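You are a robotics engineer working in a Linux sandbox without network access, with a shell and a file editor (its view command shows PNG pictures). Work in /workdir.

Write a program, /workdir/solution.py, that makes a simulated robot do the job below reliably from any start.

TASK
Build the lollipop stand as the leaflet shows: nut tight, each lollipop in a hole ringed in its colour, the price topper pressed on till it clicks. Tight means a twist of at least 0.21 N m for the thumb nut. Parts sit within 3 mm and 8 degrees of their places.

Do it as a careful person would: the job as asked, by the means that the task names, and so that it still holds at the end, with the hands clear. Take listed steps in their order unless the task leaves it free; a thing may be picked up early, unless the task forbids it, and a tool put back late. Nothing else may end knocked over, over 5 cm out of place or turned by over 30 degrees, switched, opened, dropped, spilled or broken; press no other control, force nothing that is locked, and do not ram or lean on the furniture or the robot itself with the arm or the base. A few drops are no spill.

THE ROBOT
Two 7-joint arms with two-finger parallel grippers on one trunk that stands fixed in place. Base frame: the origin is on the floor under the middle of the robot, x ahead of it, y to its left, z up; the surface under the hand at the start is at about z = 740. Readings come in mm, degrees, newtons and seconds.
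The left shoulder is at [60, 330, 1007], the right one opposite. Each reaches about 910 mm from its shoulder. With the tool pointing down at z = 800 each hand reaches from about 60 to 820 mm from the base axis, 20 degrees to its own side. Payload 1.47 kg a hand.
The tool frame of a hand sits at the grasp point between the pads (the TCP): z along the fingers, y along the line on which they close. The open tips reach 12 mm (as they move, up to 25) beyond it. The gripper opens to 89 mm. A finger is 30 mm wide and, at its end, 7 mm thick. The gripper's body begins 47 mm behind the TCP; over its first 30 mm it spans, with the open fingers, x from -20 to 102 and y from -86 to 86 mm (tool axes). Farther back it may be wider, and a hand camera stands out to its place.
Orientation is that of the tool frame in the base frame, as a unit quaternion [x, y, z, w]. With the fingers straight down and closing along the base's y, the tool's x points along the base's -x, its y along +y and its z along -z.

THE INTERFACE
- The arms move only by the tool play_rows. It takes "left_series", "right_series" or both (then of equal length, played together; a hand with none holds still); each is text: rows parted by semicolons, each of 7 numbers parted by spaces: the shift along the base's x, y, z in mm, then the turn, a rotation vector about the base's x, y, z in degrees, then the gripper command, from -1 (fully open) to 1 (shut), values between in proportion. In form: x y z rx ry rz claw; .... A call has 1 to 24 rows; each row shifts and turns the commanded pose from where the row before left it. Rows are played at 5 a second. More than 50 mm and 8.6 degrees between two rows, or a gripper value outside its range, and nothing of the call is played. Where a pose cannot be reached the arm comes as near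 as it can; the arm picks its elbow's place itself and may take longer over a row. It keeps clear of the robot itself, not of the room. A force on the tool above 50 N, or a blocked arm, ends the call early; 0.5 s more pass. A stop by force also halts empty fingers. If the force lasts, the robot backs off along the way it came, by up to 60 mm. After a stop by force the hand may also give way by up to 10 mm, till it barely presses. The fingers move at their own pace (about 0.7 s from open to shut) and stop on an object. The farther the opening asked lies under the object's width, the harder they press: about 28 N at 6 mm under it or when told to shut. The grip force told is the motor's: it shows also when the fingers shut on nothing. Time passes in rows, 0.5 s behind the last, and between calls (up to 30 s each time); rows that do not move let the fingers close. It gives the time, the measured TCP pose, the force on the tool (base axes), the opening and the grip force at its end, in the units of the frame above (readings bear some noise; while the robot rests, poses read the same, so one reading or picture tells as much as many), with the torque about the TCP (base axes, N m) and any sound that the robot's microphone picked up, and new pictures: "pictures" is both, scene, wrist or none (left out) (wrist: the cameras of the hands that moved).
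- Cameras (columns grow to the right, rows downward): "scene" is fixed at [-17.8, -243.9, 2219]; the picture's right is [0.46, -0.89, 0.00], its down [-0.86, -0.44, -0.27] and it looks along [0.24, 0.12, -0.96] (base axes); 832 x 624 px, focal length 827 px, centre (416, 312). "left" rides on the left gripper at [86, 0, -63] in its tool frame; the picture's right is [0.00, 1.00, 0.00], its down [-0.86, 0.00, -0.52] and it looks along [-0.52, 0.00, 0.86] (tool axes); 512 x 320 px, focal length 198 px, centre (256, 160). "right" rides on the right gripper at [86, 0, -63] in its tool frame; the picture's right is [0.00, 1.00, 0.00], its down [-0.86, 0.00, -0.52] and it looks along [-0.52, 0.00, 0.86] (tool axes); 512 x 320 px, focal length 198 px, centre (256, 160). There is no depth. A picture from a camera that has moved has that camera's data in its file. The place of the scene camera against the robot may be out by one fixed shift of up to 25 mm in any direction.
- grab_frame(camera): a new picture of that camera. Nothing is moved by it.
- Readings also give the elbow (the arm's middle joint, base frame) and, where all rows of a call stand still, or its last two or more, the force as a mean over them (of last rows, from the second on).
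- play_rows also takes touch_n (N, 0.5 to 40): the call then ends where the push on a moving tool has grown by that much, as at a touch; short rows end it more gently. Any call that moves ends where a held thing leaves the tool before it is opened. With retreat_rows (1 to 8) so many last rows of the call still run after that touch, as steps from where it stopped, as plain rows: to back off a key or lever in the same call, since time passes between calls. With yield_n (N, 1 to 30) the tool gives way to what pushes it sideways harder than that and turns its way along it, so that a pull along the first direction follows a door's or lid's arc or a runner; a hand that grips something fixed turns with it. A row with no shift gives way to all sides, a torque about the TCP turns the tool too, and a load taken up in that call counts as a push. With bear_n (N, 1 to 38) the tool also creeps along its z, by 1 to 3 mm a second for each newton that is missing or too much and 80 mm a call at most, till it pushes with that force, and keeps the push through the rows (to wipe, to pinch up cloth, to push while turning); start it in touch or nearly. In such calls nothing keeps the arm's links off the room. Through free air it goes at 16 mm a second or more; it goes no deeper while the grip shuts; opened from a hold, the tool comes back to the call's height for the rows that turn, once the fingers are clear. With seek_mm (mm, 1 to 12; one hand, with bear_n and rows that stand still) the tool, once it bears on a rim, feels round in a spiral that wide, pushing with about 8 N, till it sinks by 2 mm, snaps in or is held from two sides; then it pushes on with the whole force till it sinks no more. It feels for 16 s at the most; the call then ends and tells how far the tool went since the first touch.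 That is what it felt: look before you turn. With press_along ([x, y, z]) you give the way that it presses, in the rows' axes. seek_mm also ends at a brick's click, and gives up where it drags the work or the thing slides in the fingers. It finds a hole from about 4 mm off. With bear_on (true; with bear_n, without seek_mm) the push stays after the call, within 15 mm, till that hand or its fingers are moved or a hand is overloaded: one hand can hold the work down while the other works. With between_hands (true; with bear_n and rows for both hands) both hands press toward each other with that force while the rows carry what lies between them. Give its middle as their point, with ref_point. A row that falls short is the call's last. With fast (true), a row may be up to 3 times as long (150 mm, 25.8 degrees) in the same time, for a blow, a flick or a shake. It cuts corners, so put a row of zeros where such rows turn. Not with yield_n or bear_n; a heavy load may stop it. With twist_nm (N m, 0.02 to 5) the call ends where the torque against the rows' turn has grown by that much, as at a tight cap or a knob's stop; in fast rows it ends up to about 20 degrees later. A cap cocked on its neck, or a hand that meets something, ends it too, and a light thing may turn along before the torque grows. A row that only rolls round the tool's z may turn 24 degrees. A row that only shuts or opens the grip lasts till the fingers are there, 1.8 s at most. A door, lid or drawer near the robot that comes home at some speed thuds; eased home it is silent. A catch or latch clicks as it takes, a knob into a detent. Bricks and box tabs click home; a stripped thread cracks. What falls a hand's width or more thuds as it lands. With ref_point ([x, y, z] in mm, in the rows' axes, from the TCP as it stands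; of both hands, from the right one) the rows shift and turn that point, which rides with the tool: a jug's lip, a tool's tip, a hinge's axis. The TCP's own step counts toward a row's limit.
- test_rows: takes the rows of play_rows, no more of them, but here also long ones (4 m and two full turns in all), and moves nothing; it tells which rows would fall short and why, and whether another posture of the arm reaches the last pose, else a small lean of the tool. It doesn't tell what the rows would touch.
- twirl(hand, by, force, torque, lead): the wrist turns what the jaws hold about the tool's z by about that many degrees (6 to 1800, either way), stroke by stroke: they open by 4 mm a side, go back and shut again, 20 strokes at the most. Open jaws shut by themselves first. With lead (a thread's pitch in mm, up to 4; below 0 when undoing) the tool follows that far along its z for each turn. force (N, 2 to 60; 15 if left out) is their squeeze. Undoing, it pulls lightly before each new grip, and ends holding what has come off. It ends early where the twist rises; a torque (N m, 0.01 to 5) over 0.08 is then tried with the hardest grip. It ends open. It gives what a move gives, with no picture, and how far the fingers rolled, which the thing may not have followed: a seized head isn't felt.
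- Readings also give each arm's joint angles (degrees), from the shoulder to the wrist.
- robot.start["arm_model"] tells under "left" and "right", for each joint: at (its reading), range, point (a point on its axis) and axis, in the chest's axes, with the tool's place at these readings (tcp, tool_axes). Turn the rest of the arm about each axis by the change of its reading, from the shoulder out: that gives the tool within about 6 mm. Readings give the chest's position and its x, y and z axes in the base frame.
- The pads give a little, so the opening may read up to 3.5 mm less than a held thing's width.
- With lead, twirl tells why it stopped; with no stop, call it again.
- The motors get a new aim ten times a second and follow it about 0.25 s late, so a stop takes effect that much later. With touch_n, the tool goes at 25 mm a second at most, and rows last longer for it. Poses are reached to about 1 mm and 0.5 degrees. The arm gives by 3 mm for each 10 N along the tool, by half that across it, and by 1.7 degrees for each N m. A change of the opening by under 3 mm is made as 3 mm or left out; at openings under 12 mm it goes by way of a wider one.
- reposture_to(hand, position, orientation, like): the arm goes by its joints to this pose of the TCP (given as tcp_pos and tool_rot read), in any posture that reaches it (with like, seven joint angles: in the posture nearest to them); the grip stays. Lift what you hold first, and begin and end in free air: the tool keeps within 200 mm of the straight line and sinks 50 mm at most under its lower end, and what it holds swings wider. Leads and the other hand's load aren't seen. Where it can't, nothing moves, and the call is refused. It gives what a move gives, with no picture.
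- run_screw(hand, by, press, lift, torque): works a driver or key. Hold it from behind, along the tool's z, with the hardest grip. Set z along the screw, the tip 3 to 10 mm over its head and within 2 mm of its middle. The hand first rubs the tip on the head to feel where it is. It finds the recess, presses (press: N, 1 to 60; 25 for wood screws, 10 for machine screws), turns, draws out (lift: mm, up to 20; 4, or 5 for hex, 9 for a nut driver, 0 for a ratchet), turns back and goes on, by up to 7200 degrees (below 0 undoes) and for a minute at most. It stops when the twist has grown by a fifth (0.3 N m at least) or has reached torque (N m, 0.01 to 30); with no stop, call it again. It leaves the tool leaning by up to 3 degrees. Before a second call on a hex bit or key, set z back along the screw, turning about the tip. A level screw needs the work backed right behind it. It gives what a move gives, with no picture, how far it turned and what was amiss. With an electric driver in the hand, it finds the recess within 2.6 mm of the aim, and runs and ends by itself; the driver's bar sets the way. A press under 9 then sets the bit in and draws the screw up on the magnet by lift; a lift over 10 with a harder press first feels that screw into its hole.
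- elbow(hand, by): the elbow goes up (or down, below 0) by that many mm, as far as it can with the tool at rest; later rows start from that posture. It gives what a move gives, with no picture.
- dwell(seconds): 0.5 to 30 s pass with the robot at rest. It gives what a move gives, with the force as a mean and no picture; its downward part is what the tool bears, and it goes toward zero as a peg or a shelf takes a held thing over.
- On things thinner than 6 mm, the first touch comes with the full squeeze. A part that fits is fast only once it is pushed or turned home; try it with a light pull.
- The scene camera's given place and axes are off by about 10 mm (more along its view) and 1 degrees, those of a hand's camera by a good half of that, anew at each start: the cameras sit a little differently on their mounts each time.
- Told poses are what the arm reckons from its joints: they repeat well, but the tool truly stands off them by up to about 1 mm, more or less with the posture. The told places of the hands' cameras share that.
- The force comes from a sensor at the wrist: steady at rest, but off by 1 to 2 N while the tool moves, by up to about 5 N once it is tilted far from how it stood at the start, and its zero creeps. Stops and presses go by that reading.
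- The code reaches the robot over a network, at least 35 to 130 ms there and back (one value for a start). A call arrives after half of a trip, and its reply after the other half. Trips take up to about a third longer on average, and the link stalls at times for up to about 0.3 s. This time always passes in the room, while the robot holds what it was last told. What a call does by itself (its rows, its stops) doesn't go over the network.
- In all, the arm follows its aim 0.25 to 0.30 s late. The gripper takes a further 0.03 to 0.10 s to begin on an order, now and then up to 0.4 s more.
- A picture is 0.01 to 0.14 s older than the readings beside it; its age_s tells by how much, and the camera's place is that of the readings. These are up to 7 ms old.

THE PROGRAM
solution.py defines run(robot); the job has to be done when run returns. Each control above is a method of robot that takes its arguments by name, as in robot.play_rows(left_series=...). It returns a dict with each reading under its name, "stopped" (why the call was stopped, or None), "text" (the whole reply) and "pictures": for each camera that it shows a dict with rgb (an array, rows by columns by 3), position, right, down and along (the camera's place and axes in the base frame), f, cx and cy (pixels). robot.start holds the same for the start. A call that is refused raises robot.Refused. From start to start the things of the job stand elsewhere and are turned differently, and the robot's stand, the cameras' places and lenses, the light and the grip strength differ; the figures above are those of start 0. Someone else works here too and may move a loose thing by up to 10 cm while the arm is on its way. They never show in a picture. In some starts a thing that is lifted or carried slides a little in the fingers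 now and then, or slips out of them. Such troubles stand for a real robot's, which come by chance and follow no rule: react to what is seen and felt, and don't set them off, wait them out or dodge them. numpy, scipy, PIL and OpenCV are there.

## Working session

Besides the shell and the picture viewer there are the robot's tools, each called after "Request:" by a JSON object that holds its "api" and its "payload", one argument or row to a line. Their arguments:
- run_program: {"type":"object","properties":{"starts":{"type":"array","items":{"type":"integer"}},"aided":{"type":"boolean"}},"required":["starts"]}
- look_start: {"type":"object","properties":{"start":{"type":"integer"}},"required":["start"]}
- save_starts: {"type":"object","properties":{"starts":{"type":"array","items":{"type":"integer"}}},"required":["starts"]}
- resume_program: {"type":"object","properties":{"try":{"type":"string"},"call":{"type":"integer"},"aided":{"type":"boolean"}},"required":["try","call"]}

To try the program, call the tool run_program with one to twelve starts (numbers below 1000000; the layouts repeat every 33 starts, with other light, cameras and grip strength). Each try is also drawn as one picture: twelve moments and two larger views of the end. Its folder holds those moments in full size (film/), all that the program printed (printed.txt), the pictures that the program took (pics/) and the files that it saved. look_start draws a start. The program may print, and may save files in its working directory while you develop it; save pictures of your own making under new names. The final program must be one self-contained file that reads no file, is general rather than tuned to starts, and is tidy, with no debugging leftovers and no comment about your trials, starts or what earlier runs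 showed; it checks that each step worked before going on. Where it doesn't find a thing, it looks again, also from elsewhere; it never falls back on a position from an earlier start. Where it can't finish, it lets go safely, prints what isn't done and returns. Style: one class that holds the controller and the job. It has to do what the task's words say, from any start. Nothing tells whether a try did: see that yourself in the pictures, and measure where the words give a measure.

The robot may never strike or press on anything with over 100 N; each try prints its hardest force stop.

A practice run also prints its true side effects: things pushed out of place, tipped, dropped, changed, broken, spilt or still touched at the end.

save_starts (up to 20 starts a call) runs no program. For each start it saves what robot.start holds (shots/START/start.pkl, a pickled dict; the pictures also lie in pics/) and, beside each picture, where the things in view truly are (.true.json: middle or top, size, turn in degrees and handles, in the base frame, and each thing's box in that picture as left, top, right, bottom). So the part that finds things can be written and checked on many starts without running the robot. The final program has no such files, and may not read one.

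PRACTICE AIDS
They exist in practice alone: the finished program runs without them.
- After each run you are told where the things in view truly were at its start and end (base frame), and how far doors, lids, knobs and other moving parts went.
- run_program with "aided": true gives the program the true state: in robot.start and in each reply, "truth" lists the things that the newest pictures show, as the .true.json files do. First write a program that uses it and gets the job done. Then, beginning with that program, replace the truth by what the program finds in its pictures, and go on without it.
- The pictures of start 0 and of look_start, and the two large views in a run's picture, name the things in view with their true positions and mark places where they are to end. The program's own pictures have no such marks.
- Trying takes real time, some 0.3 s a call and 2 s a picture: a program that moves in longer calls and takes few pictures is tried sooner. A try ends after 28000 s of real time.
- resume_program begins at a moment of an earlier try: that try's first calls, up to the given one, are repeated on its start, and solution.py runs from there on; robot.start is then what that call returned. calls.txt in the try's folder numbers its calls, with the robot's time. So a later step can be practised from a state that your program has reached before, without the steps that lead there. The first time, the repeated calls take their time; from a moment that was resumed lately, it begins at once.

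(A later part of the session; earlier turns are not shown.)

```bash
cd /workdir; cat src/n_seeing.py; cat tmp/t1.py; cat dev/lab.py
```

```text
    # ---------------------------------------------------------------- seeing

    def view(self, hand):
        """A hand camera's newest picture."""
        if hand not in (self.state["pictures"] or {}):
            self.move(hand, look=True)
        view = make_view(self.state["pictures"][hand], hand, self.pose(hand), self.opening(hand), self.mounts[hand])
        if hand in self.balance:
            find_tones(view, self.balance[hand])
        return view

    def built(self):
        return self.stack + [self.standing(hole) for hole in self.planted]

    def solid(self, without=None):
        return solid_of([t for t in self.loose + self.built() if t is not without])

    def carried(self, hand):
        """What a hand holds, where it is now."""
        return put(self.held[hand], compose(self.pose(hand), pose_of(self.held[hand])))

    def gauges(self):
        """The topmost two of the parts that show well where the stand is."""
        return [t for t in self.stack if t.kind in GAUGES][-2:]

    def follow(self, fits):
        """Moves the stand to where fits of its gauges show it. Each tier has play on the post, and so a turn of its own."""
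        for gauge, seen in zip(self.gauges(), fits):
            if credibility(seen) > 0.5:
                spin = wrap(azimuth(seen.rot[:, 0]) - azimuth(gauge.rot[:, 0]), 90) * (gauge.kind in RINGS)
                for part in [gauge, self.stack[0]] if gauge.kind == "large tier" and abs(spin) > 8 else [gauge]:
                    part.rot = turn(spin * UP) @ part.rot
                for part in self.stack:
                    part.place = vec(*seen.place[:2], part.place[2])

    def find_stand(self, views, region):
        """Finds the stand again by its widest part, wherever in a region it has got to. Gives how far that is."""
        widest = self.stack[2 * (len(self.stack) > 2)]
        was = widest.place
        places = [(was, 0)] + candidates(views, widest.kind, region, 2, was[2])
        seen = max((examine(views, widest.kind, place, yaw, level=was[2]) for place, yaw in places), key=lambda t: t.support)
        if credibility(seen) < 0.5:
            raise Setback("the stand is not to be seen")
        self.follow([examine(views, t.kind, vec(*seen.place[:2], t.place[2]), 0, level=t.place[2]) for t in self.gauges()])
        return norm(widest.place - was)

    def scan(self, passes):
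        """Pictures of the table from above, taken with both hands."""
        views, solid = [], self.solid()
        self.gap = dict.fromkeys(HANDS, FULL_GAP)
        for x, yaw, stops in passes:
            for y in stops:
                height = 1010 + 50 * (len(self.stack) > len(COLUMN) + 1)
                poses = {h: (vec(x, y - 300 + 300 * SIDE[h], height), tool_axes(yaw, -31)) for h in HANDS}
                if min(clearance(pose, FULL_GAP, solid) for pose in poses.values()) > 25:
                    self.play({h: self.route(h, poses[h], height) for h in HANDS}, look=True)
                    views += [self.view(h) for h in HANDS]
        return views

    def calibrate(self, views):
        """Learns each camera's colour cast and mounting from the first pictures of the table."""
        for hand in HANDS:
            self.balance[hand] = table_colour([v for v in views if v.hand == hand])
        for view in views:
            find_tones(view, self.balance[view.hand])
        marks = [altered(t, views=views) for t in detect(views, ("foot", "large tier", "block"), WHOLE_TABLE, rough=True)]
        fit(marks, (14, 8, 5, 3, 2), self.mounts)
        self.references = detect(views, [k for k in SEARCH if k not in COLOURS], WHOLE_TABLE)
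        self.references = [t for t in self.references if t.kind not in ("leaflet", "topper", "peg block")]
        fit(self.references, (3, 2), self.mounts)

    def missing(self):
        known = [t.kind for t in self.loose + self.built()]
        return [kind for kind, count in COUNTS.items() if known.count(kind) < count]

    def count_planted(self, views):
        """Notes in which holes some views show a lollipop."""
        for hole in [*self.planted, *(hole for colour in COLOURS for hole in self.holes(colour))]:
            stands = shows(self.standing(hole), views)
            if stands:
                self.planted.add(hole)
            elif stands is False:
                self.planted.discard(hole)

    def survey(self):
        """Finds everything on the table; while something is missing, looks again from elsewhere."""
        views = []
        for passes in SURVEYS:
            views = views[-12:] + self.scan(passes)
            if not self.balance:
                self.calibrate(views)
            if not self.stack:
                self.stack = detect(views, ["foot"], WHOLE_TABLE)
            elif self.find_stand(views, WHOLE_TABLE) > 4:
                self.sighted.clear()
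            if len(self.stack) > len(COLUMN):
                self.count_planted(views)
            known = self.loose if passes is not SURVEYS[0] else []
            found = detect(views, [k for k in SEARCH if k != "foot"], WHOLE_TABLE, self.built() + known)
            self.loose = known + found
            for thing in self.loose + self.stack:
                thing.views = []
            for thing in filter(vague, found):
                hand = "left" if thing.place[1] > 0 else "right"
                self.look_closer(hand, thing)
                self.park(hand)
            if not self.missing():
                break

    def look_round(self, hand, target, distance, count):
        """Pictures of a place from several sides."""
        self.park(OTHER[hand])
        self.gap[hand] = FULL_GAP
        views = []
        for pose in viewpoints(self.arms[hand], target, distance, count, self.solid()):
            self.travel(hand, pose, look=True)
            views.append(self.view(hand))
        return views

    def look_closer(self, hand, thing):
        """Finds a loose thing afresh from nearby, within the distance that it may have been moved; else gives None."""
        views = self.look_round(hand, thing.place, 230, 3)
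        self.loose = [t for t in self.loose if t is not thing]
        found = detect(views, [thing.kind], (thing.place[:2] - 150, thing.place[:2] + 150), self.loose + self.built())
        found = [altered(t, views=[]) for t in found if t.stick > 0.12]
        self.loose += found
        return min(found, key=lambda t: norm(t.place - thing.place), default=None)

    def sight_stand(self, hand):
        """Measures with one hand's camera just where the stand is and how it is turned."""
        for _ in range(3):
            if hand in self.sighted:
                return
            axis = self.stack[0].place
            views = self.look_round(hand, axis + 90 * UP, 215 + 40 * bool(self.planted), 4)
            if self.find_stand(views, (axis[:2] - 150, axis[:2] + 150)) < 15:
                marks = [altered(t, views=views) for t in self.gauges()]
                fit(self.references + marks, (5, 3, 2, 1.5), self.mounts)
                if credibility(marks[-1]) < 0.8:
                    raise Setback("the stand is not to be seen")
                self.references = self.references[:9] + marks
                self.follow(marks)
                if marks[-1].kind == "foot":
                    self.stack[0].rot = turn(post_yaw(views, self.stack[0].place) * UP)
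                self.sighted.add(hand)
        if hand not in self.sighted:
            raise Setback("the stand does not stay where it is")
exec(open('/workdir/dev/lab.py').read())
exec(''.join(open(f).read() for f in sorted(glob.glob('/workdir/src/[m-z]_*.py'))))
def builder(run,n):
    S=snap(run,n); B=StandBuilder.__new__(StandBuilder); st=S.raw['start']
    B.arms={h:arm_from_model(st['arm_model'][h],np.array(st['chest position']),np.array(st['chest axes'])) for h in HANDS}
    B.loose,B.stack,B.planted,B.sighted=S.loose,S.stack,set(S.planted),set(S.sighted); return B
def sviews(run,n):
    R=[r for r in recs(run) if n<r['n']<=n+6]; return [rview(run,r['n'],r['hand']) for r in R]
import json
def plain_view(f):
    p=json.load(open(f.replace('.png','.json'))); p['rgb']=cv2.imread(f)[...,::-1]; hand=f[:-4].split('_')[-1]
    C=np.array([p['right'],p['down'],p['along']]).T; L=np.array([[0,1,0],[-.857,0,-.515],[-.515,0,.857]]).T
    R=Rotation.from_matrix(C@L.T).as_matrix()
    return make_view(p,hand,(np.array(p['position'])-R@CAMERA,R),88.8,np.zeros(6))
def plain_builder(run):
    B=StandBuilder.__new__(StandBuilder); B.balance={}; B.mounts={h:np.zeros(6) for h in HANDS}
    V=[plain_view(f) for f in sorted(glob.glob(run_dir(run)+'/pics/0*_[lr]*.png'))[2:14]]; B.calibrate(V); return B
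def plain_views(B,run,ns):
    V=[plain_view(f) for n in ns for f in sorted(glob.glob(run_dir(run)+'/pics/%03d_[lr]*.png'%n))]
    for v in V: mount_view(v,B.mounts[v.hand]); find_tones(v,B.balance[v.hand])
    return V
import pickle,glob,time,sys
for _f in sorted(glob.glob('/workdir/src/[a-l]_*.py')): exec(compile(open(_f).read(),_f,'exec'))
np.set_printoptions(precision=2,suppress=True,linewidth=170)
def rec_view(p,mount=np.zeros(6)):
    h=p['hand']; st=p['st']
    return make_view(p,h,(np.array(st[h+'_tcp_pos']),Rotation.from_quat(st[h+'_tool_rot']).as_matrix()),st[h+'_finger_gap'],mount)
def load_survey(s):
    D=pickle.load(open(sorted(glob.glob(f'/workdir/runs/01[5-7]_start{s}/views.pkl'))[-1],'rb'))
    V=[rec_view(p) for p in D['views']]
    bal={h:table_colour([v for v in V[:12] if v.hand==h]) for h in HANDS}
    for v in V: find_tones(v,bal[v.hand])
    return V,D
def draw(view,things,scale=1,extra=None):
    im=cv2.resize(view.rgb.clip(0,255).astype(np.uint8),None,fx=scale,fy=scale,interpolation=cv2.INTER_CUBIC)
    for t in things:
        for tone,pts,out in outline(view,t):
            for q in ((project(view,pts)+0.5)*scale-0.5):
                if 0<=q[0]<im.shape[1]-1 and 0<=q[1]<im.shape[0]-1: im[int(round(q[1])),int(round(q[0]))]=(0,0,255)
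        if getattr(t,'kind','') in ('red','green','yellow'):
            a,b=((project(view,t.place+np.outer([60,82.5],t.rot[:,2]))+0.5)*scale-0.5).round().astype(int)
            cv2.line(im,tuple(map(int,a)),tuple(map(int,b)),(255,0,255),1)
    if extra is not None:
        for q in ((project(view,extra)+0.5)*scale-0.5):
            if 0<=q[0]<im.shape[1]-1 and 0<=q[1]<im.shape[0]-1: im[int(round(q[1])),int(round(q[0]))]=(255,0,255)
    return im
def crop(view,things,point,mm,size=300,extra=None):
    c=project(view,point); d=((point-view.place)@view.rot)[2]; sc=size/(2*mm*view.f/d)
    M=np.array([[sc,0,size/2-sc*c[0]],[0,sc,size/2-sc*c[1]]]); im=cv2.warpAffine(np.float32(view.rgb),M,(size,size),flags=cv2.INTER_CUBIC).clip(0,255).astype(np.uint8)
    def dots(P,col):
        for q in project(view,P)*sc+M[:,2]:
            if 0<=q[0]<size-1 and 0<=q[1]<size-1: im[int(q[1]):int(q[1])+2,int(q[0]):int(q[0])+2]=col
    for t in things:
        for tone,pts,out in outline(view,t): dots(pts,(0,0,255))
        if getattr(t,'kind','') in ('red','green','yellow'): dots(t.place+np.outer([30,45,60,82.5],t.rot[:,2]),(255,0,255))
    if extra is not None: dots(extra,(0,255,255))
    return im
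def sheet(ims,cols,f='/workdir/tmp/a.png'):
    ims=list(ims); ims+= [np.zeros_like(ims[0])]*(-len(ims)%cols)
    cv2.imwrite(f,np.vstack([np.hstack(ims[i:i+cols]) for i in range(0,len(ims),cols)])[...,::-1])
def edge_cost(views,t,reach=3):
    E=[];n=0
    for v in views:
        for part,p,o in outline(v,t):
            ok=visible(v,p)
            if ok.sum()<3: continue
            off,good,sl=find_edges(v,part.tone,p[ok],o[ok],reach); E.append(off[good]/norm(sl[good]))
    return np.concatenate(E)
def solve_dims(views,t,build,d,refit,reach=4,n=6):
    d=np.array(d,float)
    def cost(d):
        t.parts=build(d); e=edge_cost(views,t,reach); return np.mean(np.log1p((e/0.8)**2))
    from scipy.optimize import minimize
    for it in range(n):
        d=minimize(cost,d,method='Nelder-Mead',options=dict(maxfev=25*len(d),initial_simplex=np.vstack([d,d+1.5*np.eye(len(d))]))).x
        c=cost(d); refit()
    return d,c
CAL0={'left':np.array([-1.09,2.97,12.08,.624,-.082,.589]),'right':np.array([2.8,1.6,5.35,.11,-.353,.275])}
def load_shots(run):
    V=[]
    for f in sorted(glob.glob('/workdir/runs/%s*/shot*.pkl'%run)):
        p=pickle.load(open(f,'rb')); v=rec_view(p,CAL0[p['hand']]); v.tag=p['tag']; mount_view(v,CAL0[v.hand]); V.append(v)
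    for h in HANDS:
        W=[v for v in V if v.hand==h]
        if W:
            bal=table_colour(W)
            for v in W: find_tones(v,bal)
    return V
def found_pts(v,t,reach=3):
    E=[]
    for part,p,o in outline(v,t):
        ok=visible(v,p)
        if ok.sum()<3: continue
        off,good,sl=find_edges(v,part.tone,p[ok],o[ok],reach); n=sl.copy(); sc=norm(n[:,:2]); n[:,2]=0
        E.append((p[ok]+(off/sc**2)[:,None]*n@v.rot.T)[good])
    return np.concatenate(E) if E else None
VERBOSE=False
CALIBRATING=('foot','large tier','small tier','block','spacer','collar','nut')
def survey(V):
    m={h:np.zeros(6) for h in HANDS}
    big=detect(V,('foot','large tier','block'),WHOLE_TABLE,rough=True)
    for t in big: t.views=V
    fit(big,(14,8,5,3,2),m)
    T=big+detect(V,[k for k in SEARCH],WHOLE_TABLE,big)
    fit([t for t in T if t.kind in CALIBRATING],(3,2),m)
    for t in T:
        if t.kind in COLOURS: fit_lollipop(t,(3,2))
        elif t.kind not in CALIBRATING: fit([t],(3,2))
    return T,m
def compare(T,truth):
    out=[]; seen=set()
    for t in truth:
        k={'stand foot':'foot','thumb nut':'nut','price topper':'topper'}.get(t['name'],t['name'].replace(' lollipop','')); c=vec(*t['centre'])
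        P=[x.place+35*x.rot[:,2] if k in COLOURS else x.place+UP*t['size'][2]/2 for x in T if x.kind==k]
        if not P: out.append((k,'MISSING')); continue
        i=np.argmin(norm(np.array(P)-c)); e=P[i]-c
        if norm(e)>3: out.append((k,c.astype(int).tolist(),e.round(1).tolist()))
    return out

def fat(d): return None if d is None else altered(make_thing(d['kind'],d['place'],d['rot']),**{k:v for k,v in d.items() if k!='kind'})
def run_dir(run): return sorted(glob.glob('/workdir/runs/%s*'%run))[-1]
def recs(run):
    f=open(run_dir(run)+'/views.pkl','rb'); R=[]
    while True:
        try: R.append(pickle.load(f))
        except EOFError: return R
def snap(run,n):
    fs=sorted(glob.glob(run_dir(run)+'/snap*.pkl')); f=[f for f in fs if int(f[-8:-4])<=n][-1]; S=pickle.load(open(f,'rb'))
    return SimpleNamespace(n=S['n'],loose=[fat(t) for t in S['loose']],stack=[fat(t) for t in S['stack']],planted={k:fat(t) for k,t in S['planted'].items()},raw=S,**S['plain'])
def rview(run,n,hand=None,mount=None):
    R=recs(run); r=[r for r in R if r['n']==n and hand in (None,r['hand'])][-1]
    bal=[q['balance'] for q in R if q['hand']==r['hand'] and q['balance'] is not None]
    bal=bal[-1] if bal else snap(run,9999).balance[r['hand']]
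    if mount is None: mount=r['mount'] if r['mount'].any() else snap(run,9999).mounts[r['hand']]
    v=make_view(dict(r['pic'],rgb=cv2.imread(r['file'].replace('/pics/','/v/'))[...,::-1]),r['hand'],r['tool'],r['gap'],mount); find_tones(v,bal); v.held=fat(r['held']); v.n=n; v.gap=r['gap']
    return v
```

```bash
cd /workdir; cat src/e_planning.py
```

```text
# ---------------------------------------------------------------- planning

HOVER = 75.0
HUB = 18.0


def compose(pose, local):
    return pose[0] + pose[1] @ local[0], pose[1] @ local[1]


def inverse(pose):
    return -pose[0] @ pose[1], pose[1].T


def pose_of(thing):
    return thing.place, thing.rot


def put(thing, pose):
    return altered(thing, place=pose[0], rot=pose[1])


def raised(pose, height):
    return pose[0] + height * UP, pose[1]


def backed(pose, distance):
    return pose[0] - distance * pose[1][:, 2], pose[1]


def clearance(pose, gap, solid):
    """How far the gripper keeps from a solid, up to 30 mm."""
    local = (solid[:, :3] - pose[0]) @ pose[1]
    near = np.all((local > vec(-95, -120, -295)) & (local < vec(150, 120, 65)), 1)
    low, high = gripper_boxes(gap).transpose(1, 0, 2)
    outside = np.maximum(np.maximum(low - local[near, None], local[near, None] - high), 0)
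    return np.min(norm(outside) - solid[near, 3:], initial=30.0)


def arm_clearance(arm, joints, solid):
    """How far the forearm and the wrist keep from a solid, for each row of joint angles."""
    place, rot, points, _ = forward(arm, np.radians(joints))
    tall = solid[solid[:, 2] > TABLE + 90]
    if not len(tall):
        return np.full(len(joints), np.inf)
    bones = np.concatenate([np.linspace(points[:, 3], points[:, 5], 9), np.linspace(points[:, 5], place - 200 * rot[:, :, 2], 4)])
    return cKDTree(tall[:, :3]).query(bones)[0].min(0) - 62


def gripper_corners(gap):
    return np.concatenate([box_corners(low, high) for low, high in gripper_boxes(gap)])


def gripper_solid(pose, gap):
    points = [np.stack(np.meshgrid(*(np.linspace(a, b, int((b - a) / 12) + 2) for a, b in zip(low, high))), -1).reshape(-1, 3)
              for low, high in gripper_boxes(gap)]
    return placed(beads(np.concatenate(points)), *pose)


def above(pose, gaps, floor):
    """The pose, raised as far as it takes to keep the gripper over a floor at these openings."""
    lowest = pose[0][2] + min((gripper_corners(gap) @ pose[1][2]).min() for gap in gaps)
    return raised(pose, max(floor - lowest, 0.0))


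def tightness(room, wanted=8.0, least=1.5):
    """The cost of having only so much room."""
    return np.where(room < least, np.inf, 6 * (np.maximum(wanted - room, 0) / wanted) ** 2)


def reach_costs(arm, poses, solid, lift=0.0):
    """What it costs an arm to take each of some poses, and to stand that much higher."""
    places, rots = (np.array(part) for part in zip(*poses))
    joints, costs = postures(arm, places, rots)
    able = np.flatnonzero(np.isfinite(costs))
    if len(able):
        costs[able] += tightness(arm_clearance(arm, joints[able], solid), 30, 5)
        if lift:
            costs[able] = np.maximum(costs[able], postures(arm, places[able] + lift * UP, rots[able])[1])
    return costs


def descent_room(pose, opening, width, solid):
    """The least room that the gripper has as it comes straight down to a pose and closes."""
    solid = solid[norm(solid[:, :2] - pose[0][:2]) < 300]
    room = min(clearance(pose, gap, solid) for gap in (opening, (opening + width) / 2, width))
    for height in (8, 18, 30, 50, 75, 110, 150):
        if room > 0 and pose[0][2] + height < solid[:, 2].max(initial=0) + 60:
            room = min(room, clearance(raised(pose, height), opening, solid))
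    return room


def make_grasp(pose, opening, width, cost, **more):
    return SimpleNamespace(pose=pose, opening=opening, width=width, cost=cost, **more)


def upright_grip(kind, place, yaw, lean):
    """The tool's pose round an upright part whose origin is at a place."""
    rot = tool_axes(yaw, lean)
    floor = place[2] + HUB * (kind in RINGS) + 2
    pad = vec(max(lean / 3, -8) if lean <= 0 else 1, 0, 24)
    return above((vec(place[0], place[1], floor - 20) - rot @ pad, rot), [30], floor)


def upright_grasps(thing, leans):
    width = 32.0 if thing.kind in ("large tier", "small tier", "collar") else 29.7
    return [make_grasp(upright_grip(thing.kind, thing.place, yaw, lean), opening, width, cost + 0.5 * rank, yaw=yaw, lean=lean)
            for rank, lean in enumerate(leans) for yaw in range(0, 360, 10) for opening, cost in ((50, 0), (40, 1.5))
            if not tipped(thing)]


def crosswise_poses(thing, along, depth, gaps):
    """Tool poses, each with a cost, that close across a lying thing's axis at a point along it."""
    way = thing.rot[:, 2]
    for yaw in azimuth(way) + vec(0, 180):
        for lean in (0, 12, -12, 24, -24, 36, -36):
            for roll in (0, 8, -8, 16, -16):
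                rot = turn(roll * way) @ tool_axes(yaw, lean)
                pose = above((thing.place + along * way - (25 - depth) * rot[:, 2], rot), gaps, TABLE + 1.5)
                yield pose, (np.degrees(np.arcsin(way @ rot[:, 2])) / 22) ** 2 + (lean / 30) ** 2 + (roll / 10) ** 2


def stick_grasps(thing):
    grasps, own = [], placed(thing.solid[:4], *pose_of(thing))
    stick = thing.place + np.arange(25, STICK)[:, None] * thing.rot[:, 2]
    for along, dear in ((43, 0.0), (53, 0.6), (63, 1.5)):
        for opening, depth, narrow in ((26, 14, 0.0), (16, 9, 2.0)):
            for pose, cost in crosswise_poses(thing, along, depth, (opening, 4)):
                local = (stick - pose[0]) @ pose[1]
                bite = np.sum((np.abs(local[:, 0]) < 14) & (local[:, 2] < 23))
                if bite >= 10 and np.abs(local[int(along) - 25, 1]) < opening / 2 - 4.5 and clearance(pose, 4, own) > 0.5:
                    grasps.append(make_grasp(pose, opening, 4.0, cost + dear + narrow + (28 - bite) / 8))
    return grasps


def head_grasps(thing):
    grasps = []
    for yaw in azimuth(thing.rot[:, 2]) + np.array([0, 15, -15, 30, -30])[:, None] + vec(0, 180):
        for side in yaw:
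            for lean in (0, 15, -15, 30, -30, 45, -45):
                for roll in (0, 15, -15, 28, -28):
                    rot = tool_axes(side, lean) @ turn(roll * EX)
                    pose = above((thing.place - 15 * rot[:, 2], rot), (38, 25), TABLE + 1.5)
                    x, y, z = (thing.place - pose[0]) @ rot
                    if z < 21 and abs(x) < 9 and abs(y) < 3:
                        grasps.append(make_grasp(pose, 38, 2 * HEAD, 2 + (lean / 30) ** 2 + (roll / 15) ** 2))
    return grasps


def socket_grasps(thing):
    sign = placed(thing.solid[thing.solid[:, 2] > 40], *pose_of(thing))
    return [make_grasp(pose, opening, 25.0, cost + narrow) for opening, narrow in ((44, 0.0), (35, 1.5))
            for pose, cost in crosswise_poses(thing, 7, 11, (opening, 25))
            if ((thing.place + 7 * thing.rot[:, 2] - pose[0]) @ pose[1])[2] < 21 and clearance(pose, 25, sign) > 4]


def stem_grasps(thing):
    ends = placed(thing.solid[thing.solid[:, 3] < 4], *pose_of(thing))
    return [make_grasp(pose, 22, 8.0, cost + 3) for along in (29, 33) for depth in (6, 3)
            for pose, cost in crosswise_poses(thing, along, depth, (22, 8))
            if ((thing.place + along * thing.rot[:, 2] - pose[0]) @ pose[1])[2] < 23
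            and min(clearance(pose, gap, ends) for gap in (22, 8)) > 1]


def rim_grasps(thing):
    """Grasps across a part that lies on its rim; the more they lean, the nearer to upright they can set it."""
    radius, height = SLEEVES[thing.kind]
    return [make_grasp(pose, 2 * radius + 14, 2 * radius, 4 * pose[1][2, 2] ** 4)
            for pose, _ in crosswise_poses(thing, height / 2, 8, (2 * radius + 14, 2 * radius)) if abs(pose[1][2, 1]) < 0.01]


def lengthwise_grasps(thing):
    """Grasps that need no room beside a lying thing: they close along its head or socket, one finger over its stem."""
    way, level = thing.rot[:, 2], heading(azimuth(thing.rot[:, 2]))
    if thing.kind == "topper":
        middle, width, opening, least, slopes, skews = 7, 14.0, 26, -7, [np.degrees(np.arcsin(way[2]))], [0]
    else:
        middle, width, opening, least, slopes, skews = 0, 2 * HEAD, 33, -3.8, (20, 14, 7, 0), (0, 15, -15, 35, -35)
    centre, grasps = thing.place + middle * way, []
    stem = placed(thing.solid[thing.solid[:, 3] > 0][1:], *pose_of(thing))
    for slope, skew, side, lean in product(slopes, skews, (90, -90), (0, 12, -12, 24, -24)):
        rot = turn(slope * np.cross(level, UP)) @ tool_axes(azimuth(way) + side + skew, lean)
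        for aside in (0, 7, -7):
            for bite in np.arange(4, least, -1.0):
                pose = centre - rot @ vec(aside, 0, tip_reach(width) - bite), rot
                if above(pose, [opening], TABLE + 1.5)[0][2] == pose[0][2] and clearance(pose, width, stem) > 0.4:
                    grasps.append(make_grasp(pose, opening, width, 5 + (4 - bite) / 2 + abs(lean) / 20 + abs(aside) / 10))
                    break
    return grasps


def all_grasps(thing):
    """Every way of taking a thing that serves to move it."""
    if thing.kind in COLOURS:
        return stick_grasps(thing) + head_grasps(thing) + lengthwise_grasps(thing)
    if thing.kind == "topper":
        return socket_grasps(thing) + stem_grasps(thing) + lengthwise_grasps(thing)
    return rim_grasps(thing) if tipped(thing) else upright_grasps(thing, (0, -12, 15, -24, 30, -35, 42))


def best_grasp(arms, grasps, solid, sequel=lambda hand, grasp: (0.0, None), limit=np.inf):
    """The cheapest grasp that a hand can reach and has room for, or None.

    The sequel gives the cost of what follows a grasp, and the plan for it."""
    if not grasps:
        return None
    options = [(cost + grasp.cost, hand, grasp) for hand, arm in arms.items()
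               for cost, grasp in zip(reach_costs(arm, [g.pose for g in grasps], solid, HOVER), grasps)]
    best = None
    for cost, hand, grasp in sorted(options, key=lambda option: option[0]):
        if cost >= limit:
            break
        later, plan = sequel(hand, grasp)
        if cost + later < limit:
            cost += later + tightness(descent_room(grasp.pose, grasp.opening, grasp.width, solid))
            if cost < limit:
                best, limit = altered(grasp, hand=hand, cost=float(cost), plan=plan), cost
    return best


def delivery_costs(arm, poses, gap, solid, lift):
    """What it costs an arm to bring a thing down to each of some tool poses and to open there."""
    costs = reach_costs(arm, poses, solid, lift)
    for k in np.flatnonzero(np.isfinite(costs)):
        costs[k] += tightness(min(clearance(raised(poses[k], height), gap, solid) for height in (0, 25)))
    return costs


def blindness(poses, targets, solid):
    """The cost of how nearly the view from each tool pose's camera to its target is blocked."""
    eyes = np.array([place + rot @ CAMERA for place, rot in poses])
    rays = targets + np.arange(30, 150, 5.0)[:, None, None] * unit(eyes - targets)
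    away, nearest = cKDTree(solid[:, :3]).query(rays)
    return tightness((away - solid[nearest, 3]).min(0), 18, 9)


def axial_grip(kind, lean):
    """A lollipop's or the topper's pose in the hand that sets it upright with this lean of the tool."""
    rot = turn(lean * EY)
    if kind == "topper":
        return 10 * UP + SIGN * rot[:, 2], rot @ turn(180 * EY)
    return 15 * UP, rot


def taking_poses(kind, giving, lean):
    """The poses in which the second hand may take a thing from the first; all in the thing's frame."""
    if kind == "topper":
        turns = [np.eye(3), turn(180 * UP)]
    else:
        turns = [frame(UP, giving[1][:, 2])]
    return [compose((0 * UP, rot), inverse(axial_grip(kind, lean))) for rot in turns]


def passing_room(giving, opening, taking):
    """The room between two grippers that hold one thing, as the second comes on and the first opens."""
    first = gripper_solid(giving, opening)
    return min(clearance(backed(taking, distance), 45, first) for distance in (0, 30))


def meeting(arms, giver, held, taking, solid):
    """The giving hand's pose at which both arms meet most easily, low over a free part of the table."""
    taker, taking = OTHER[giver], compose(pose_of(held), taking)
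    pair = frame(UP + taking[1][:, 2], UP - taking[1][:, 2])
    options = [(vec(x, y, z), skew) for x in (340, 400, 460, 520) for y in range(-250, 301, 50)
               for z in (860, 910, 970, 1040) for skew in (0, 25, -25)]
    rots = {skew: frame(-UP, heading(skew - 90 * SIDE[giver])) @ pair.T for skew in (0, 25, -25)}
    poses = [(middle - rots[skew] @ held.place, rots[skew]) for middle, skew in options]
    costs = np.array([(z - 860) / 90 + ((x - 460) / 80) ** 2 + (y / 300) ** 2 + abs(skew) / 40 for (x, y, z), skew in options])
    costs += reach_costs(arms[giver], poses, solid) + reach_costs(arms[taker], [compose(p, taking) for p in poses], solid)
    tree, best, limit = cKDTree(solid[:, :3]), None, np.inf
    for k in np.argsort(costs):
        if costs[k] >= limit:
            break
        carried = solid_of([put(held, compose(poses[k], pose_of(held)))])[:, :3]
        tools = [poses[k], compose(poses[k], taking)]
        room = min(tree.query(carried)[0].min() - 20, *(clearance(tool, 45, solid) for tool in tools),
                   *(tool[0][2] + (gripper_corners(45) @ tool[1][2]).min() - TABLE for tool in tools))
        under = solid[norm(solid[:, :2] - options[k][0][:2]) < 70, 2].max(initial=TABLE) - TABLE
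        cost = costs[k] + tightness(room, 30, 12) + min(under / 25, 3)
        if cost < limit:
            best, limit = poses[k], cost
    return best


def at_rest(thing):
    """A thing as it lies once it is let go on the bare table."""
    way = thing.rot[:, 2]
    if thing.kind in LYING:
        return put(thing, (vec(*thing.place[:2], TABLE + HEAD), swing(way, directions(azimuth(way), RESTING)[0]) @ thing.rot))
    return make_thing(thing.kind, vec(*solid_of([thing])[:, :2].mean(0), TABLE), swing(way, UP) @ thing.rot)


def setting_down(held, tool, gap):
    """The tool's height and axes at which what it holds comes nearest to rest on the table; a part comes to stand."""
    if held.kind in LYING:
        rots = [tool_axes(0, lean) for lean in sorted(range(-69, 46, 3), key=abs)] + [tool[1]]
    else:
        rots = [min((tool_axes(0, lean) for lean in range(-58, 43)), key=lambda rot: -abs(rot[2] @ held.rot[:, 2]))]
    load, options = solid_of([held]), []
    for rank, rot in enumerate(rots):
        heights = load[:, :3] @ rot[2]
        lowest = min((heights - load[:, 3]).min(), (gripper_corners(min(gap, held.width)) @ rot[2]).min() - 0.5)
        options.append((heights.mean() - lowest + 0.1 * rank, TABLE - lowest, rot))
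    return min(options, key=lambda option: option[0])[1:]


def free_spot(arms, hand, users, held, tool, gap, solid, axis):
    """The tool's pose that lays a held thing on a free spot, away from the stand's axis and in the users' easy reach."""
    height, rot = setting_down(held, tool, gap)
    body = placed(solid_of([held]), 0 * UP, rot)
    middle = (body[:, :3].min(0) + body[:, :3].max(0)) / 2 * vec(1, 1, 0)
    size = norm(body[:, :2] - middle[:2]).max()
    spots = grid_points(vec(330 + min(size, 70), -480), vec(700, 700), 20, height).reshape(-1, 3)
    costs = tightness(cKDTree(solid[:, :2]).query(spots[:, :2])[0] - size, 60, 10) + norm(spots - tool[0]) / 400
    costs += tightness(norm(spots[:, :2] - axis[:2]) - size - 92, 110, 30)
    for user in users:
        far = norm(spots[:, :2] - arms[user].points[0, :2])
        costs += (np.maximum(far - 560, 0) / 70) ** 2 + (np.maximum(330 - far, 0) / 60) ** 2 + 30 * (far > 690)
    best, limit = None, np.inf
    for k in np.argsort(costs)[:200]:
        if costs[k] < limit:
            poses = [(spots[k] - spin @ middle, spin @ rot) for spin in turn(np.arange(0, 360, 20.0)[:, None] * UP)]
            total = costs[k] + delivery_costs(arms[hand], poses, gap, solid, HOVER)
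            if total.min() < limit:
                best, limit = poses[total.argmin()], total.min()
    return best


def viewpoints(arm, target, distance, count, solid):
    """Tool poses, in the order to take them, from which the hand's camera looks at a target from several sides."""
    options = [(yaw, lean) for lean in (0, -15, -30) for yaw in range(0, 360, 10)]
    poses = []
    for yaw, lean in options:
        rot = tool_axes(yaw, lean)
        aside = 25 * (-1) ** (yaw // 10)
        poses.append((target - rot @ (CAMERA + aside * EY + distance * vec(-0.52, 0, 0.86)), rot))
    yaws, leans = np.array(options).T
    costs = 3 * reach_costs(arm, poses, solid) - leans / 10
    for k in np.flatnonzero(np.isfinite(costs)):
        costs[k] += tightness(clearance(poses[k], FULL_GAP, solid), 25, 12)
    chosen = []
    while len(chosen) < count and np.isfinite(costs.min()):
        chosen.append(costs.argmin())
        apart_by = yaws - yaws[chosen[-1]]
        costs += 5 * np.exp(-(wrap(apart_by) / 45) ** 2) + 1.5 * np.exp(-(wrap(apart_by, 90) / 12) ** 2)
        costs[chosen[-1]] = np.inf
    return sorted((poses[k] for k in chosen), key=lambda pose: postures(arm, *pose)[0][0, 6])
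```

```bash
cd /workdir; cat src/m_motion.py src/o_handling.py
```

```text
# ----------------------------------------------------------------- the job

# The parts in the leaflet's order, each with its seat's height over the table and the tool's leans that clear the post.
COLUMN = (("spacer", 16, (35, 39)), ("large tier", 38, (30, 34)), ("spacer", 80, (22, 28)),
          ("small tier", 102, (0, -12, 12)), ("collar", 140, (0, -10, 10)), ("nut", 149, (0,)))
TAPER = (110, 137)
PITCH, TIGHT = 1.25, 0.3
PATIENCE = 7
GAUGES = ("foot", "large tier", "small tier")
# Passes over the table: x, the cameras' yaw, and the left hand's y at each stop; the right hand keeps 600 from it.
SURVEYS = (((470, 235, (100, 290, 480)), (570, 120, (560, 370, 180))),
           ((340, 130, (520, 340, 160)), (450, 200, (60, 240, 420))),
           ((380, 180, (110, 330, 550)), (600, 170, (460, 290, 120))))


class Setback(Exception):
    """A step has failed in a way that a fresh look may mend."""


class StandBuilder:
    """The controller of both arms, and the job."""

    def __init__(self, robot):
        self.robot = robot
        self.state = dict(robot.start)
        chest, chest_axes = np.array(self.state["chest position"]), np.array(self.state["chest axes"])
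        self.arms = {h: arm_from_model(robot.start["arm_model"][h], chest, chest_axes) for h in HANDS}
        self.aim = {h: self.pose(h) for h in HANDS}
        self.gap = dict.fromkeys(HANDS, FULL_GAP)
        self.held = dict.fromkeys(HANDS)
        self.mounts = {h: np.zeros(6) for h in HANDS}
        self.balance = {}
        self.references = []
        self.loose = []
        self.stack = []
        self.planted = set()
        self.sighted = set()
        self.sounds = ""
        self.tight = False

    # ------------------------------------------------------------ controller

    def pose(self, hand):
        return np.array(self.state[f"{hand}_tcp_pos"]), Rotation.from_quat(self.state[f"{hand}_tool_rot"]).as_matrix()

    def opening(self, hand):
        return self.state[f"{hand}_finger_gap"]

    def call(self, control, **options):
        try:
            reply = getattr(self.robot, control)(**options)
        except self.robot.Refused as refusal:
            raise Setback(f"{control} was refused ({refusal})") from refusal
        self.state.update(reply)
        self.sounds += "".join(line for line in reply["text"].split("\n") if line.startswith("heard"))
        return reply

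    def steps(self, hand, path, step, sweep):
        """Cuts a path of poses into steps of at most step mm and sweep degrees; gives the pose after each."""
        poses = [self.aim[hand]]
        for place, rot in path:
            start, start_rot = poses[-1]
            spin = rotvec(rot @ start_rot.T)
            count = max(1, int(np.ceil(max(norm(place - start) / step, norm(spin) / sweep))))
            poses += [(start + s * (place - start), turn(s * spin) @ start_rot) for s in np.arange(1, count + 1) / count]
        return poses[1:]

    def rows(self, hand, poses):
        claw = 1 - 2 * self.gap[hand] / FULL_GAP
        rows = [np.r_[b[0] - a[0], rotvec(b[1] @ a[1].T), claw] for a, b in zip([self.aim[hand], *poses], poses)]
        return "; ".join(" ".join(f"{value:.4f}" for value in row) for row in rows)

    def play(self, paths, step=48.0, sweep=8.4, rest=0, look=False, **options):
        """Plays a path of poses for each hand named. Gives why it was stopped, if it was."""
        series = {h: self.steps(h, path, step, sweep) for h, path in paths.items()}
        length = max(len(poses) for poses in series.values()) + max(rest, look)
        for first in range(0, length, 24):
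            part = {h: (poses + poses[-1:] * length)[first:min(first + 24, length)] for h, poses in series.items()}
            texts = {f"{h}_series": self.rows(h, poses) for h, poses in part.items()}
            pictures = "wrist" if look and first + 24 >= length else "none"
            stopped = self.call("play_rows", pictures=pictures, **texts, **options)["stopped"]
            for hand, poses in part.items():
                self.aim[hand] = self.commanded(hand, poses, stopped, options)
            if stopped or any(norm(self.aim[h][0] - poses[-1][0]) > 1 for h, poses in part.items()):
                break
        return stopped

    def commanded(self, hand, poses, stopped, options):
        """The pose that the next rows will start from."""
        place, rot = self.pose(hand)
        if "bear_n" in options or stopped and "on the row's line" not in stopped:
            return place, rot
        if stopped:
            start, way = self.aim[hand][0], unit(poses[-1][0] - self.aim[hand][0])
            return start + way * ((place - start) @ way), min(poses, key=lambda pose: norm(pose[0] - place))[1]
        return (place, rot) if "out of reach" in self.state["text"] or not self.stands_at(hand, poses[-1]) else poses[-1]

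    def stands_at(self, hand, pose):
        place, rot = self.pose(hand)
        return norm(place - pose[0]) < 6 and norm(rotvec(rot @ pose[1].T)) < 4

    def move(self, hand, pose=None, **options):
        """Moves a hand in a straight line."""
        return self.play({hand: [pose or self.aim[hand]]}, **options)

    def shift(self, hand, by, **options):
        return self.move(hand, (self.aim[hand][0] + by, self.aim[hand][1]), **options)

    def grip(self, hand, gap, **options):
        """Drives the fingers to an opening, and waits for them."""
        self.gap[hand] = float(np.clip(gap, 0, FULL_GAP))
        self.move(hand, **options)

    def settle(self, hand, pose, point=0 * UP):
        """Moves a hand to a pose, and corrects it till a point of the tool truly stands plumb with its place."""
        self.move(hand, pose, step=12, rest=1)
        for _ in range(2):
            error = (compose(pose, (point, np.eye(3)))[0] - compose(self.pose(hand), (point, np.eye(3)))[0]) * vec(1, 1, 0)
            if norm(error) < 0.7:
                break
            self.shift(hand, 0.65 * error, rest=1)

    def route(self, hand, pose, height=0.0, insets=(0, 0), bulge=0.0):
        """A path to a pose that turns the wrist the way round which its joints allow.

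        It keeps to a height but for a share of its length at each end, and bulges toward the robot."""
        (start, start_rot), (place, rot) = self.aim[hand], pose
        arm, now = self.arms[hand], np.array(self.state[f"{hand}_joint angles"])
        between = forward(arm, np.radians(np.linspace(now, postures(arm, place, rot)[0][0], 12)))[1]
        yaws = np.unwrap([split_rotation(r)[1] for r in [start_rot, *between, rot]], period=360)
        first, last = np.r_[split_rotation(start_rot)[0], yaws[0]], np.r_[split_rotation(rot)[0], yaws[-1]]
        count = int(np.ceil(max((norm(place - start) + 2 * bulge) / 45, norm(last - first) / 8, 1 + 3 * any(insets))))
        path = []
        for s in np.linspace(0, 1, count + 1):
            point, angles = start + s * (place - start) - bulge * np.sin(np.pi * s) * EX, first + s * (last - first)
            point[2] += max(height - point[2], 0) * min([1] + [way / inset for way, inset in zip((s, 1 - s), insets) if inset])
            path.append((point, turn(angles[:3]) @ tool_axes(angles[3])))
        return path[int(path[0][0][2] < start[2] + 0.5):] + [pose] * int(path[-1][0][2] > place[2] + 0.5)

    def room_along(self, hand, poses, solid, tree):
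        """The room that a hand, its arm and its load have at each of some poses; and which poses are out of reach."""
        joints, costs = postures(self.arms[hand], *(np.array(part) for part in zip(*poses)))
        gaps = {self.gap[hand], self.opening(hand)} if self.held[hand] is None else {self.opening(hand)}
        room = np.array([min(clearance(pose, gap, solid) for gap in gaps) for pose in poses])
        if self.held[hand] is not None:
            load = solid_of([self.held[hand]])
            load = load[::len(load) // 150 + 1]
            for k, pose in enumerate(poses):
                body = placed(load, *pose)
                away, nearest = tree.query(body[:, :3])
                room[k] = min(room[k], (np.minimum(away - solid[nearest, 3], body[:, 2] - TABLE) - body[:, 3]).min())
        able = np.isfinite(costs)
        return np.minimum(room, np.where(able, arm_clearance(self.arms[hand], joints, solid), np.inf)), ~able

    def in_reach(self, hand, path):
        """Asks the robot whether an arm can follow a path from where it stands."""
        poses = self.steps(hand, path, 48, 8.4)
        poses = [poses[k] for k in np.unique(np.linspace(0, len(poses) - 1, 24).round().astype(int))]
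        return "fall short" not in self.call("test_rows", **{f"{hand}_series": self.rows(hand, poses)})["text"]

    def free_way(self, hand, pose):
        """The lowest path to a pose that is free and in reach, or None."""
        other = OTHER[hand]
        solid = np.r_[self.solid(), gripper_solid(self.pose(other), self.opening(other)),
                      solid_of([self.carried(other)] if self.held[other] is not None else [])]
        tree = cKDTree(solid[:, :3])
        wanted = min(18, self.room_along(hand, [self.aim[hand], pose], solid, tree)[0].min() - 1)
        low = min(self.aim[hand][0][2], pose[0][2])
        ways = [()] + [(height, insets, bulge) for bulge in (0, 110) for height in range(880, 1200, 55) if height > low
                       for insets in ((0.3, 0.3), (0, 0), (0, 0.6), (0.6, 0))]
        best, limit = None, np.inf
        for rank, way in enumerate(ways):
            if 0.05 * rank >= limit:
                break
            path = self.route(hand, pose, *way)
            room, beyond = self.room_along(hand, self.steps(hand, path, 24, 9), solid, tree)
            cost = 0.05 * rank + 0.3 * beyond.sum() + max(wanted - room.min(), 0) * 0.5
            if cost < limit and room.min() > min(wanted, 3) and self.in_reach(hand, path):
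                best, limit = path, cost
        return best

    def travel(self, hand, pose, **options):
        """Takes a hand to a pose through free air; where its arm cannot get there from here, by way of its parking place."""
        for detour in (self.swivel(hand) > 70 and self.held[hand] is None, True):
            if detour:
                self.park(hand)
            path = self.free_way(hand, pose)
            if path is not None:
                stopped = self.play({hand: path}, **options)
                self.check_load(hand)
                if stopped:
                    raise self.mishap(hand, pose, f"the {hand} hand met something on its way")
                if self.stands_at(hand, pose):
                    return
        raise self.mishap(hand, pose, f"the {hand} hand finds no way to where it is needed")

    def swivel(self, hand):
        return abs(self.state[f"{hand}_joint angles"][2])

    def mishap(self, hand, pose, what):
        """A setback at a pose, which later plans are to shun."""
        self.arms[hand].mishaps.append(pose)
        return Setback(what)

    def park(self, hand):
        """Takes a hand out of the other's way, and straightens its arm's posture."""
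        pose = vec(310, 560 * SIDE[hand], 1040), tool_axes(180 + 35 * SIDE[hand])
        if norm(self.aim[hand][0] - pose[0]) > 10:
            path = self.free_way(hand, pose)
            if path is not None:
                self.play({hand: path})
            if not self.stands_at(hand, pose):
                inward = (self.arms[hand].points[0] - self.aim[hand][0]) * vec(1, 1, 0)
                self.shift(hand, max(1120 - self.aim[hand][0][2], 0) * UP + unit(inward) * max(norm(inward) - 480, 0))
        if self.swivel(hand) > 30 or not self.stands_at(hand, pose):
            self.repose(hand, pose)
        self.check_load(hand)

    def repose(self, hand, pose):
        """Takes an arm by its joints, from high in the air, to a pose with the elbow up."""
        if self.pose(hand)[0][2] < 1030:
            raise Setback(f"the {hand} hand is stuck low over the table")
        self.call("reposture_to", hand=hand, position=pose[0].tolist(), like=postures(self.arms[hand], *pose)[0][0].tolist(),
                  orientation=Rotation.from_matrix(pose[1]).as_quat().tolist())
        self.aim[hand] = self.pose(hand)

    # -------------------------------------------------------------- handling

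    def holding(self, hand):
        return self.opening(hand) > self.held[hand].width - 3

    def check_load(self, hand):
        held = self.held[hand]
        if held is not None and not self.holding(hand):
            self.held[hand] = None
            raise Setback(f"the {held.kind} has slipped out of the {hand} hand")

    def pinch(self, hand, width, **options):
        """Closes the fingers, and tells whether they have something of this width between them."""
        self.grip(hand, width - 10, **options)
        return width - 2.5 < self.opening(hand) < width + 2.5

    def approach(self, thing, grasp):
        """Brings a hand over a thing for a last look, and gives the thing as it shows; None if it lies otherwise than thought."""
        hand, hover = grasp.hand, raised(grasp.pose, HOVER)
        self.park(OTHER[hand])
        self.gap[hand] = max(grasp.opening, 44 * (clearance(hover, 44, self.solid()) > 8))
        self.travel(hand, hover, look=True)
        seen = refit(thing, [self.view(hand)])
        if seen is None or norm(seen.place - thing.place) > 8:
            seen = self.look_closer(hand, thing)
            if seen is None:
                raise Setback(f"the {thing.kind} is not where it was")
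            if norm(seen.place - thing.place) > 4 or norm(seen.rot[:, 2] - thing.rot[:, 2]) > 0.1:
                return None
            self.loose = [thing if t is seen else t for t in self.loose]
            self.gap[hand] = grasp.opening
            self.travel(hand, hover)
        if self.gap[hand] != grasp.opening:
            self.grip(hand, grasp.opening)
        return altered(seen, place=thing.place) if norm(seen.place - thing.place) < 2.5 else seen

    def pick(self, thing, grasp):
        """Takes a thing off the table, unless it turns out to lie otherwise. Tells whether it did."""
        hand, seen = grasp.hand, self.approach(thing, grasp)
        if seen is None:
            return False
        spin = turn(rotvec(seen.rot @ thing.rot.T) * UP) if thing.kind in LYING else np.eye(3)
        pose = (seen.place - thing.place) * vec(1, 1, 0) + thing.place + spin @ (grasp.pose[0] - thing.place), spin @ grasp.pose[1]
        if descent_room(pose, grasp.opening, grasp.width, self.solid(thing)) < 0.1:
            pose = grasp.pose
        self.move(hand, raised(pose, 32))
        self.shift(hand, (pose[0] - self.pose(hand)[0]) * vec(0.7, 0.7, 0) + (pose[0][2] - self.aim[hand][0][2]) * UP, step=5, touch_n=5)
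        if self.pose(hand)[0][2] > pose[0][2] + 3:
            raise self.mishap(hand, pose, f"the fingers met something on their way to the {thing.kind}")
        if not self.pinch(hand, grasp.width):
            raise self.mishap(hand, pose, f"the fingers did not close on the {thing.kind}")
        self.loose = [t for t in self.loose if t is not thing]
        self.take(hand, seen, grasp.width)
        self.lift(hand)
        return True

    def take(self, hand, thing, width):
        """Notes how a thing sits between the fingers that have just closed on it, which centre it and line up its stem."""
        place, rot = compose(inverse(self.pose(hand)), pose_of(thing))
        if abs(rot[1, 2]) < 0.65:
            place = place * vec(1, 0, 1)
            if thing.kind == "topper" or width < HEAD:
                rot = swing(rot[:, 2], unit(rot[:, 2] * vec(1, 0, 1))) @ rot
        self.held[hand] = altered(thing, place=place, rot=rot, width=width, views=[])

    def lift(self, hand):
        """Lifts what a hand has taken, drawing it out first if it lies under the stand's rim."""
        body, axis = solid_of([self.carried(hand)]), self.stack[0].place
        under = 98 - (norm(body[:, :2] - axis[:2]) - body[:, 3]).min()
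        if len(self.stack) > 2 and under > 0 and body[:, 2].min() < TABLE + 30:
            self.shift(hand, 4 * UP)
            self.shift(hand, under * unit((self.aim[hand][0] - axis) * vec(1, 1, 0)), step=10)
        self.shift(hand, 12 * UP, step=6)
        self.shift(hand, (HOVER - 12) * UP, step=25)
        self.check_load(hand)

    def release(self, hand, gap):
        self.held[hand] = None
        self.grip(hand, gap)

    def lay_down(self, hand, users=()):
        """Lays what a hand holds on a free part of the table that the users' hands reach well."""
        held = self.held[hand]
        gap = min(held.width + 18, 50)
        pose = free_spot(self.arms, hand, users or [hand], held, self.pose(hand), gap, self.solid(), self.stack[0].place)
        if pose is None:
            raise Setback(f"there is no room to lay the {held.kind} down")
        self.travel(hand, raised(pose, HOVER))
        self.move(hand, raised(pose, 14), step=25)
        self.move(hand, raised(pose, -6), step=3, touch_n=2.5)
        self.check_load(hand)
        self.loose.append(at_rest(self.carried(hand)))
        self.release(hand, gap)
        self.shift(hand, HOVER * UP, step=25)

    def relocate(self, thing, users):
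        """Moves a thing to where it is easier to take; if no hand gets at it, moves a neighbour that is in the way."""
        near = [t for t in self.loose if t.kind not in FIXTURES and distance(t, thing) < 50]
        for leeway, other in product((0, 1.2), sorted(near, key=lambda t: (t is not thing, distance(t, thing)))):
            grasp = best_grasp(self.arms, all_grasps(other), self.solid(other) - vec(0, 0, 0, leeway))
            if grasp is not None:
                if self.pick(other, grasp):
                    self.lay_down(grasp.hand, users)
                return
        raise Setback(f"no hand can take the {thing.kind}")

    def hand_over(self, giver, lean, taking):
        """Passes a lollipop or the topper to the other hand, which takes it by its upper end."""
        taker, held = OTHER[giver], self.held[giver]
        giving = meeting(self.arms, giver, held, taking, self.solid())
        if giving is None:
            raise Setback("the hands find no place to meet")
        self.travel(giver, giving)
        width, opening, standoff = (4.5, 30, 60) if held.kind == "topper" else (2 * HEAD, 45, 45)
        self.gap[taker] = opening
        expected = pose_of(self.carried(giver))
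        self.travel(taker, backed(compose(expected, taking), standoff))
        self.play({h: [self.aim[h]] for h in HANDS}, look=True)
        self.check_load(giver)
        slack = vec(3, 3, 5, 3, 3, 5) if held.kind == "topper" else vec(3, 3, 5, 0.02, 0.02, 0.02)
        seen = fit([altered(held, place=0 * UP, rot=np.eye(3), slack=slack,
                            views=[in_frame(self.view(h), *expected) for h in HANDS])], (10, 6, 3, 2))
        if seen.support < 0.3:
            raise Setback(f"the {held.kind} does not sit in the {giver} hand as it should")
        pose = compose(compose(expected, pose_of(seen)), taking)
        self.move(taker, backed(pose, standoff - 10))
        self.shift(taker, pose[0] - self.pose(taker)[0], step=5, touch_n=4)
        if norm(self.pose(taker)[0] - pose[0]) > 4 or not self.pinch(taker, width):
            self.grip(taker, opening)
            self.move(taker, backed(self.aim[taker], standoff))
            raise Setback(f"the {taker} hand did not get hold of the {held.kind}")
        self.held[taker] = altered(put(held, axial_grip(held.kind, lean)), width=width)
        self.release(giver, held.width + 22)
        self.move(giver, backed(self.aim[giver], 60), step=20)
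        self.check_load(taker)
        self.park(giver)
```

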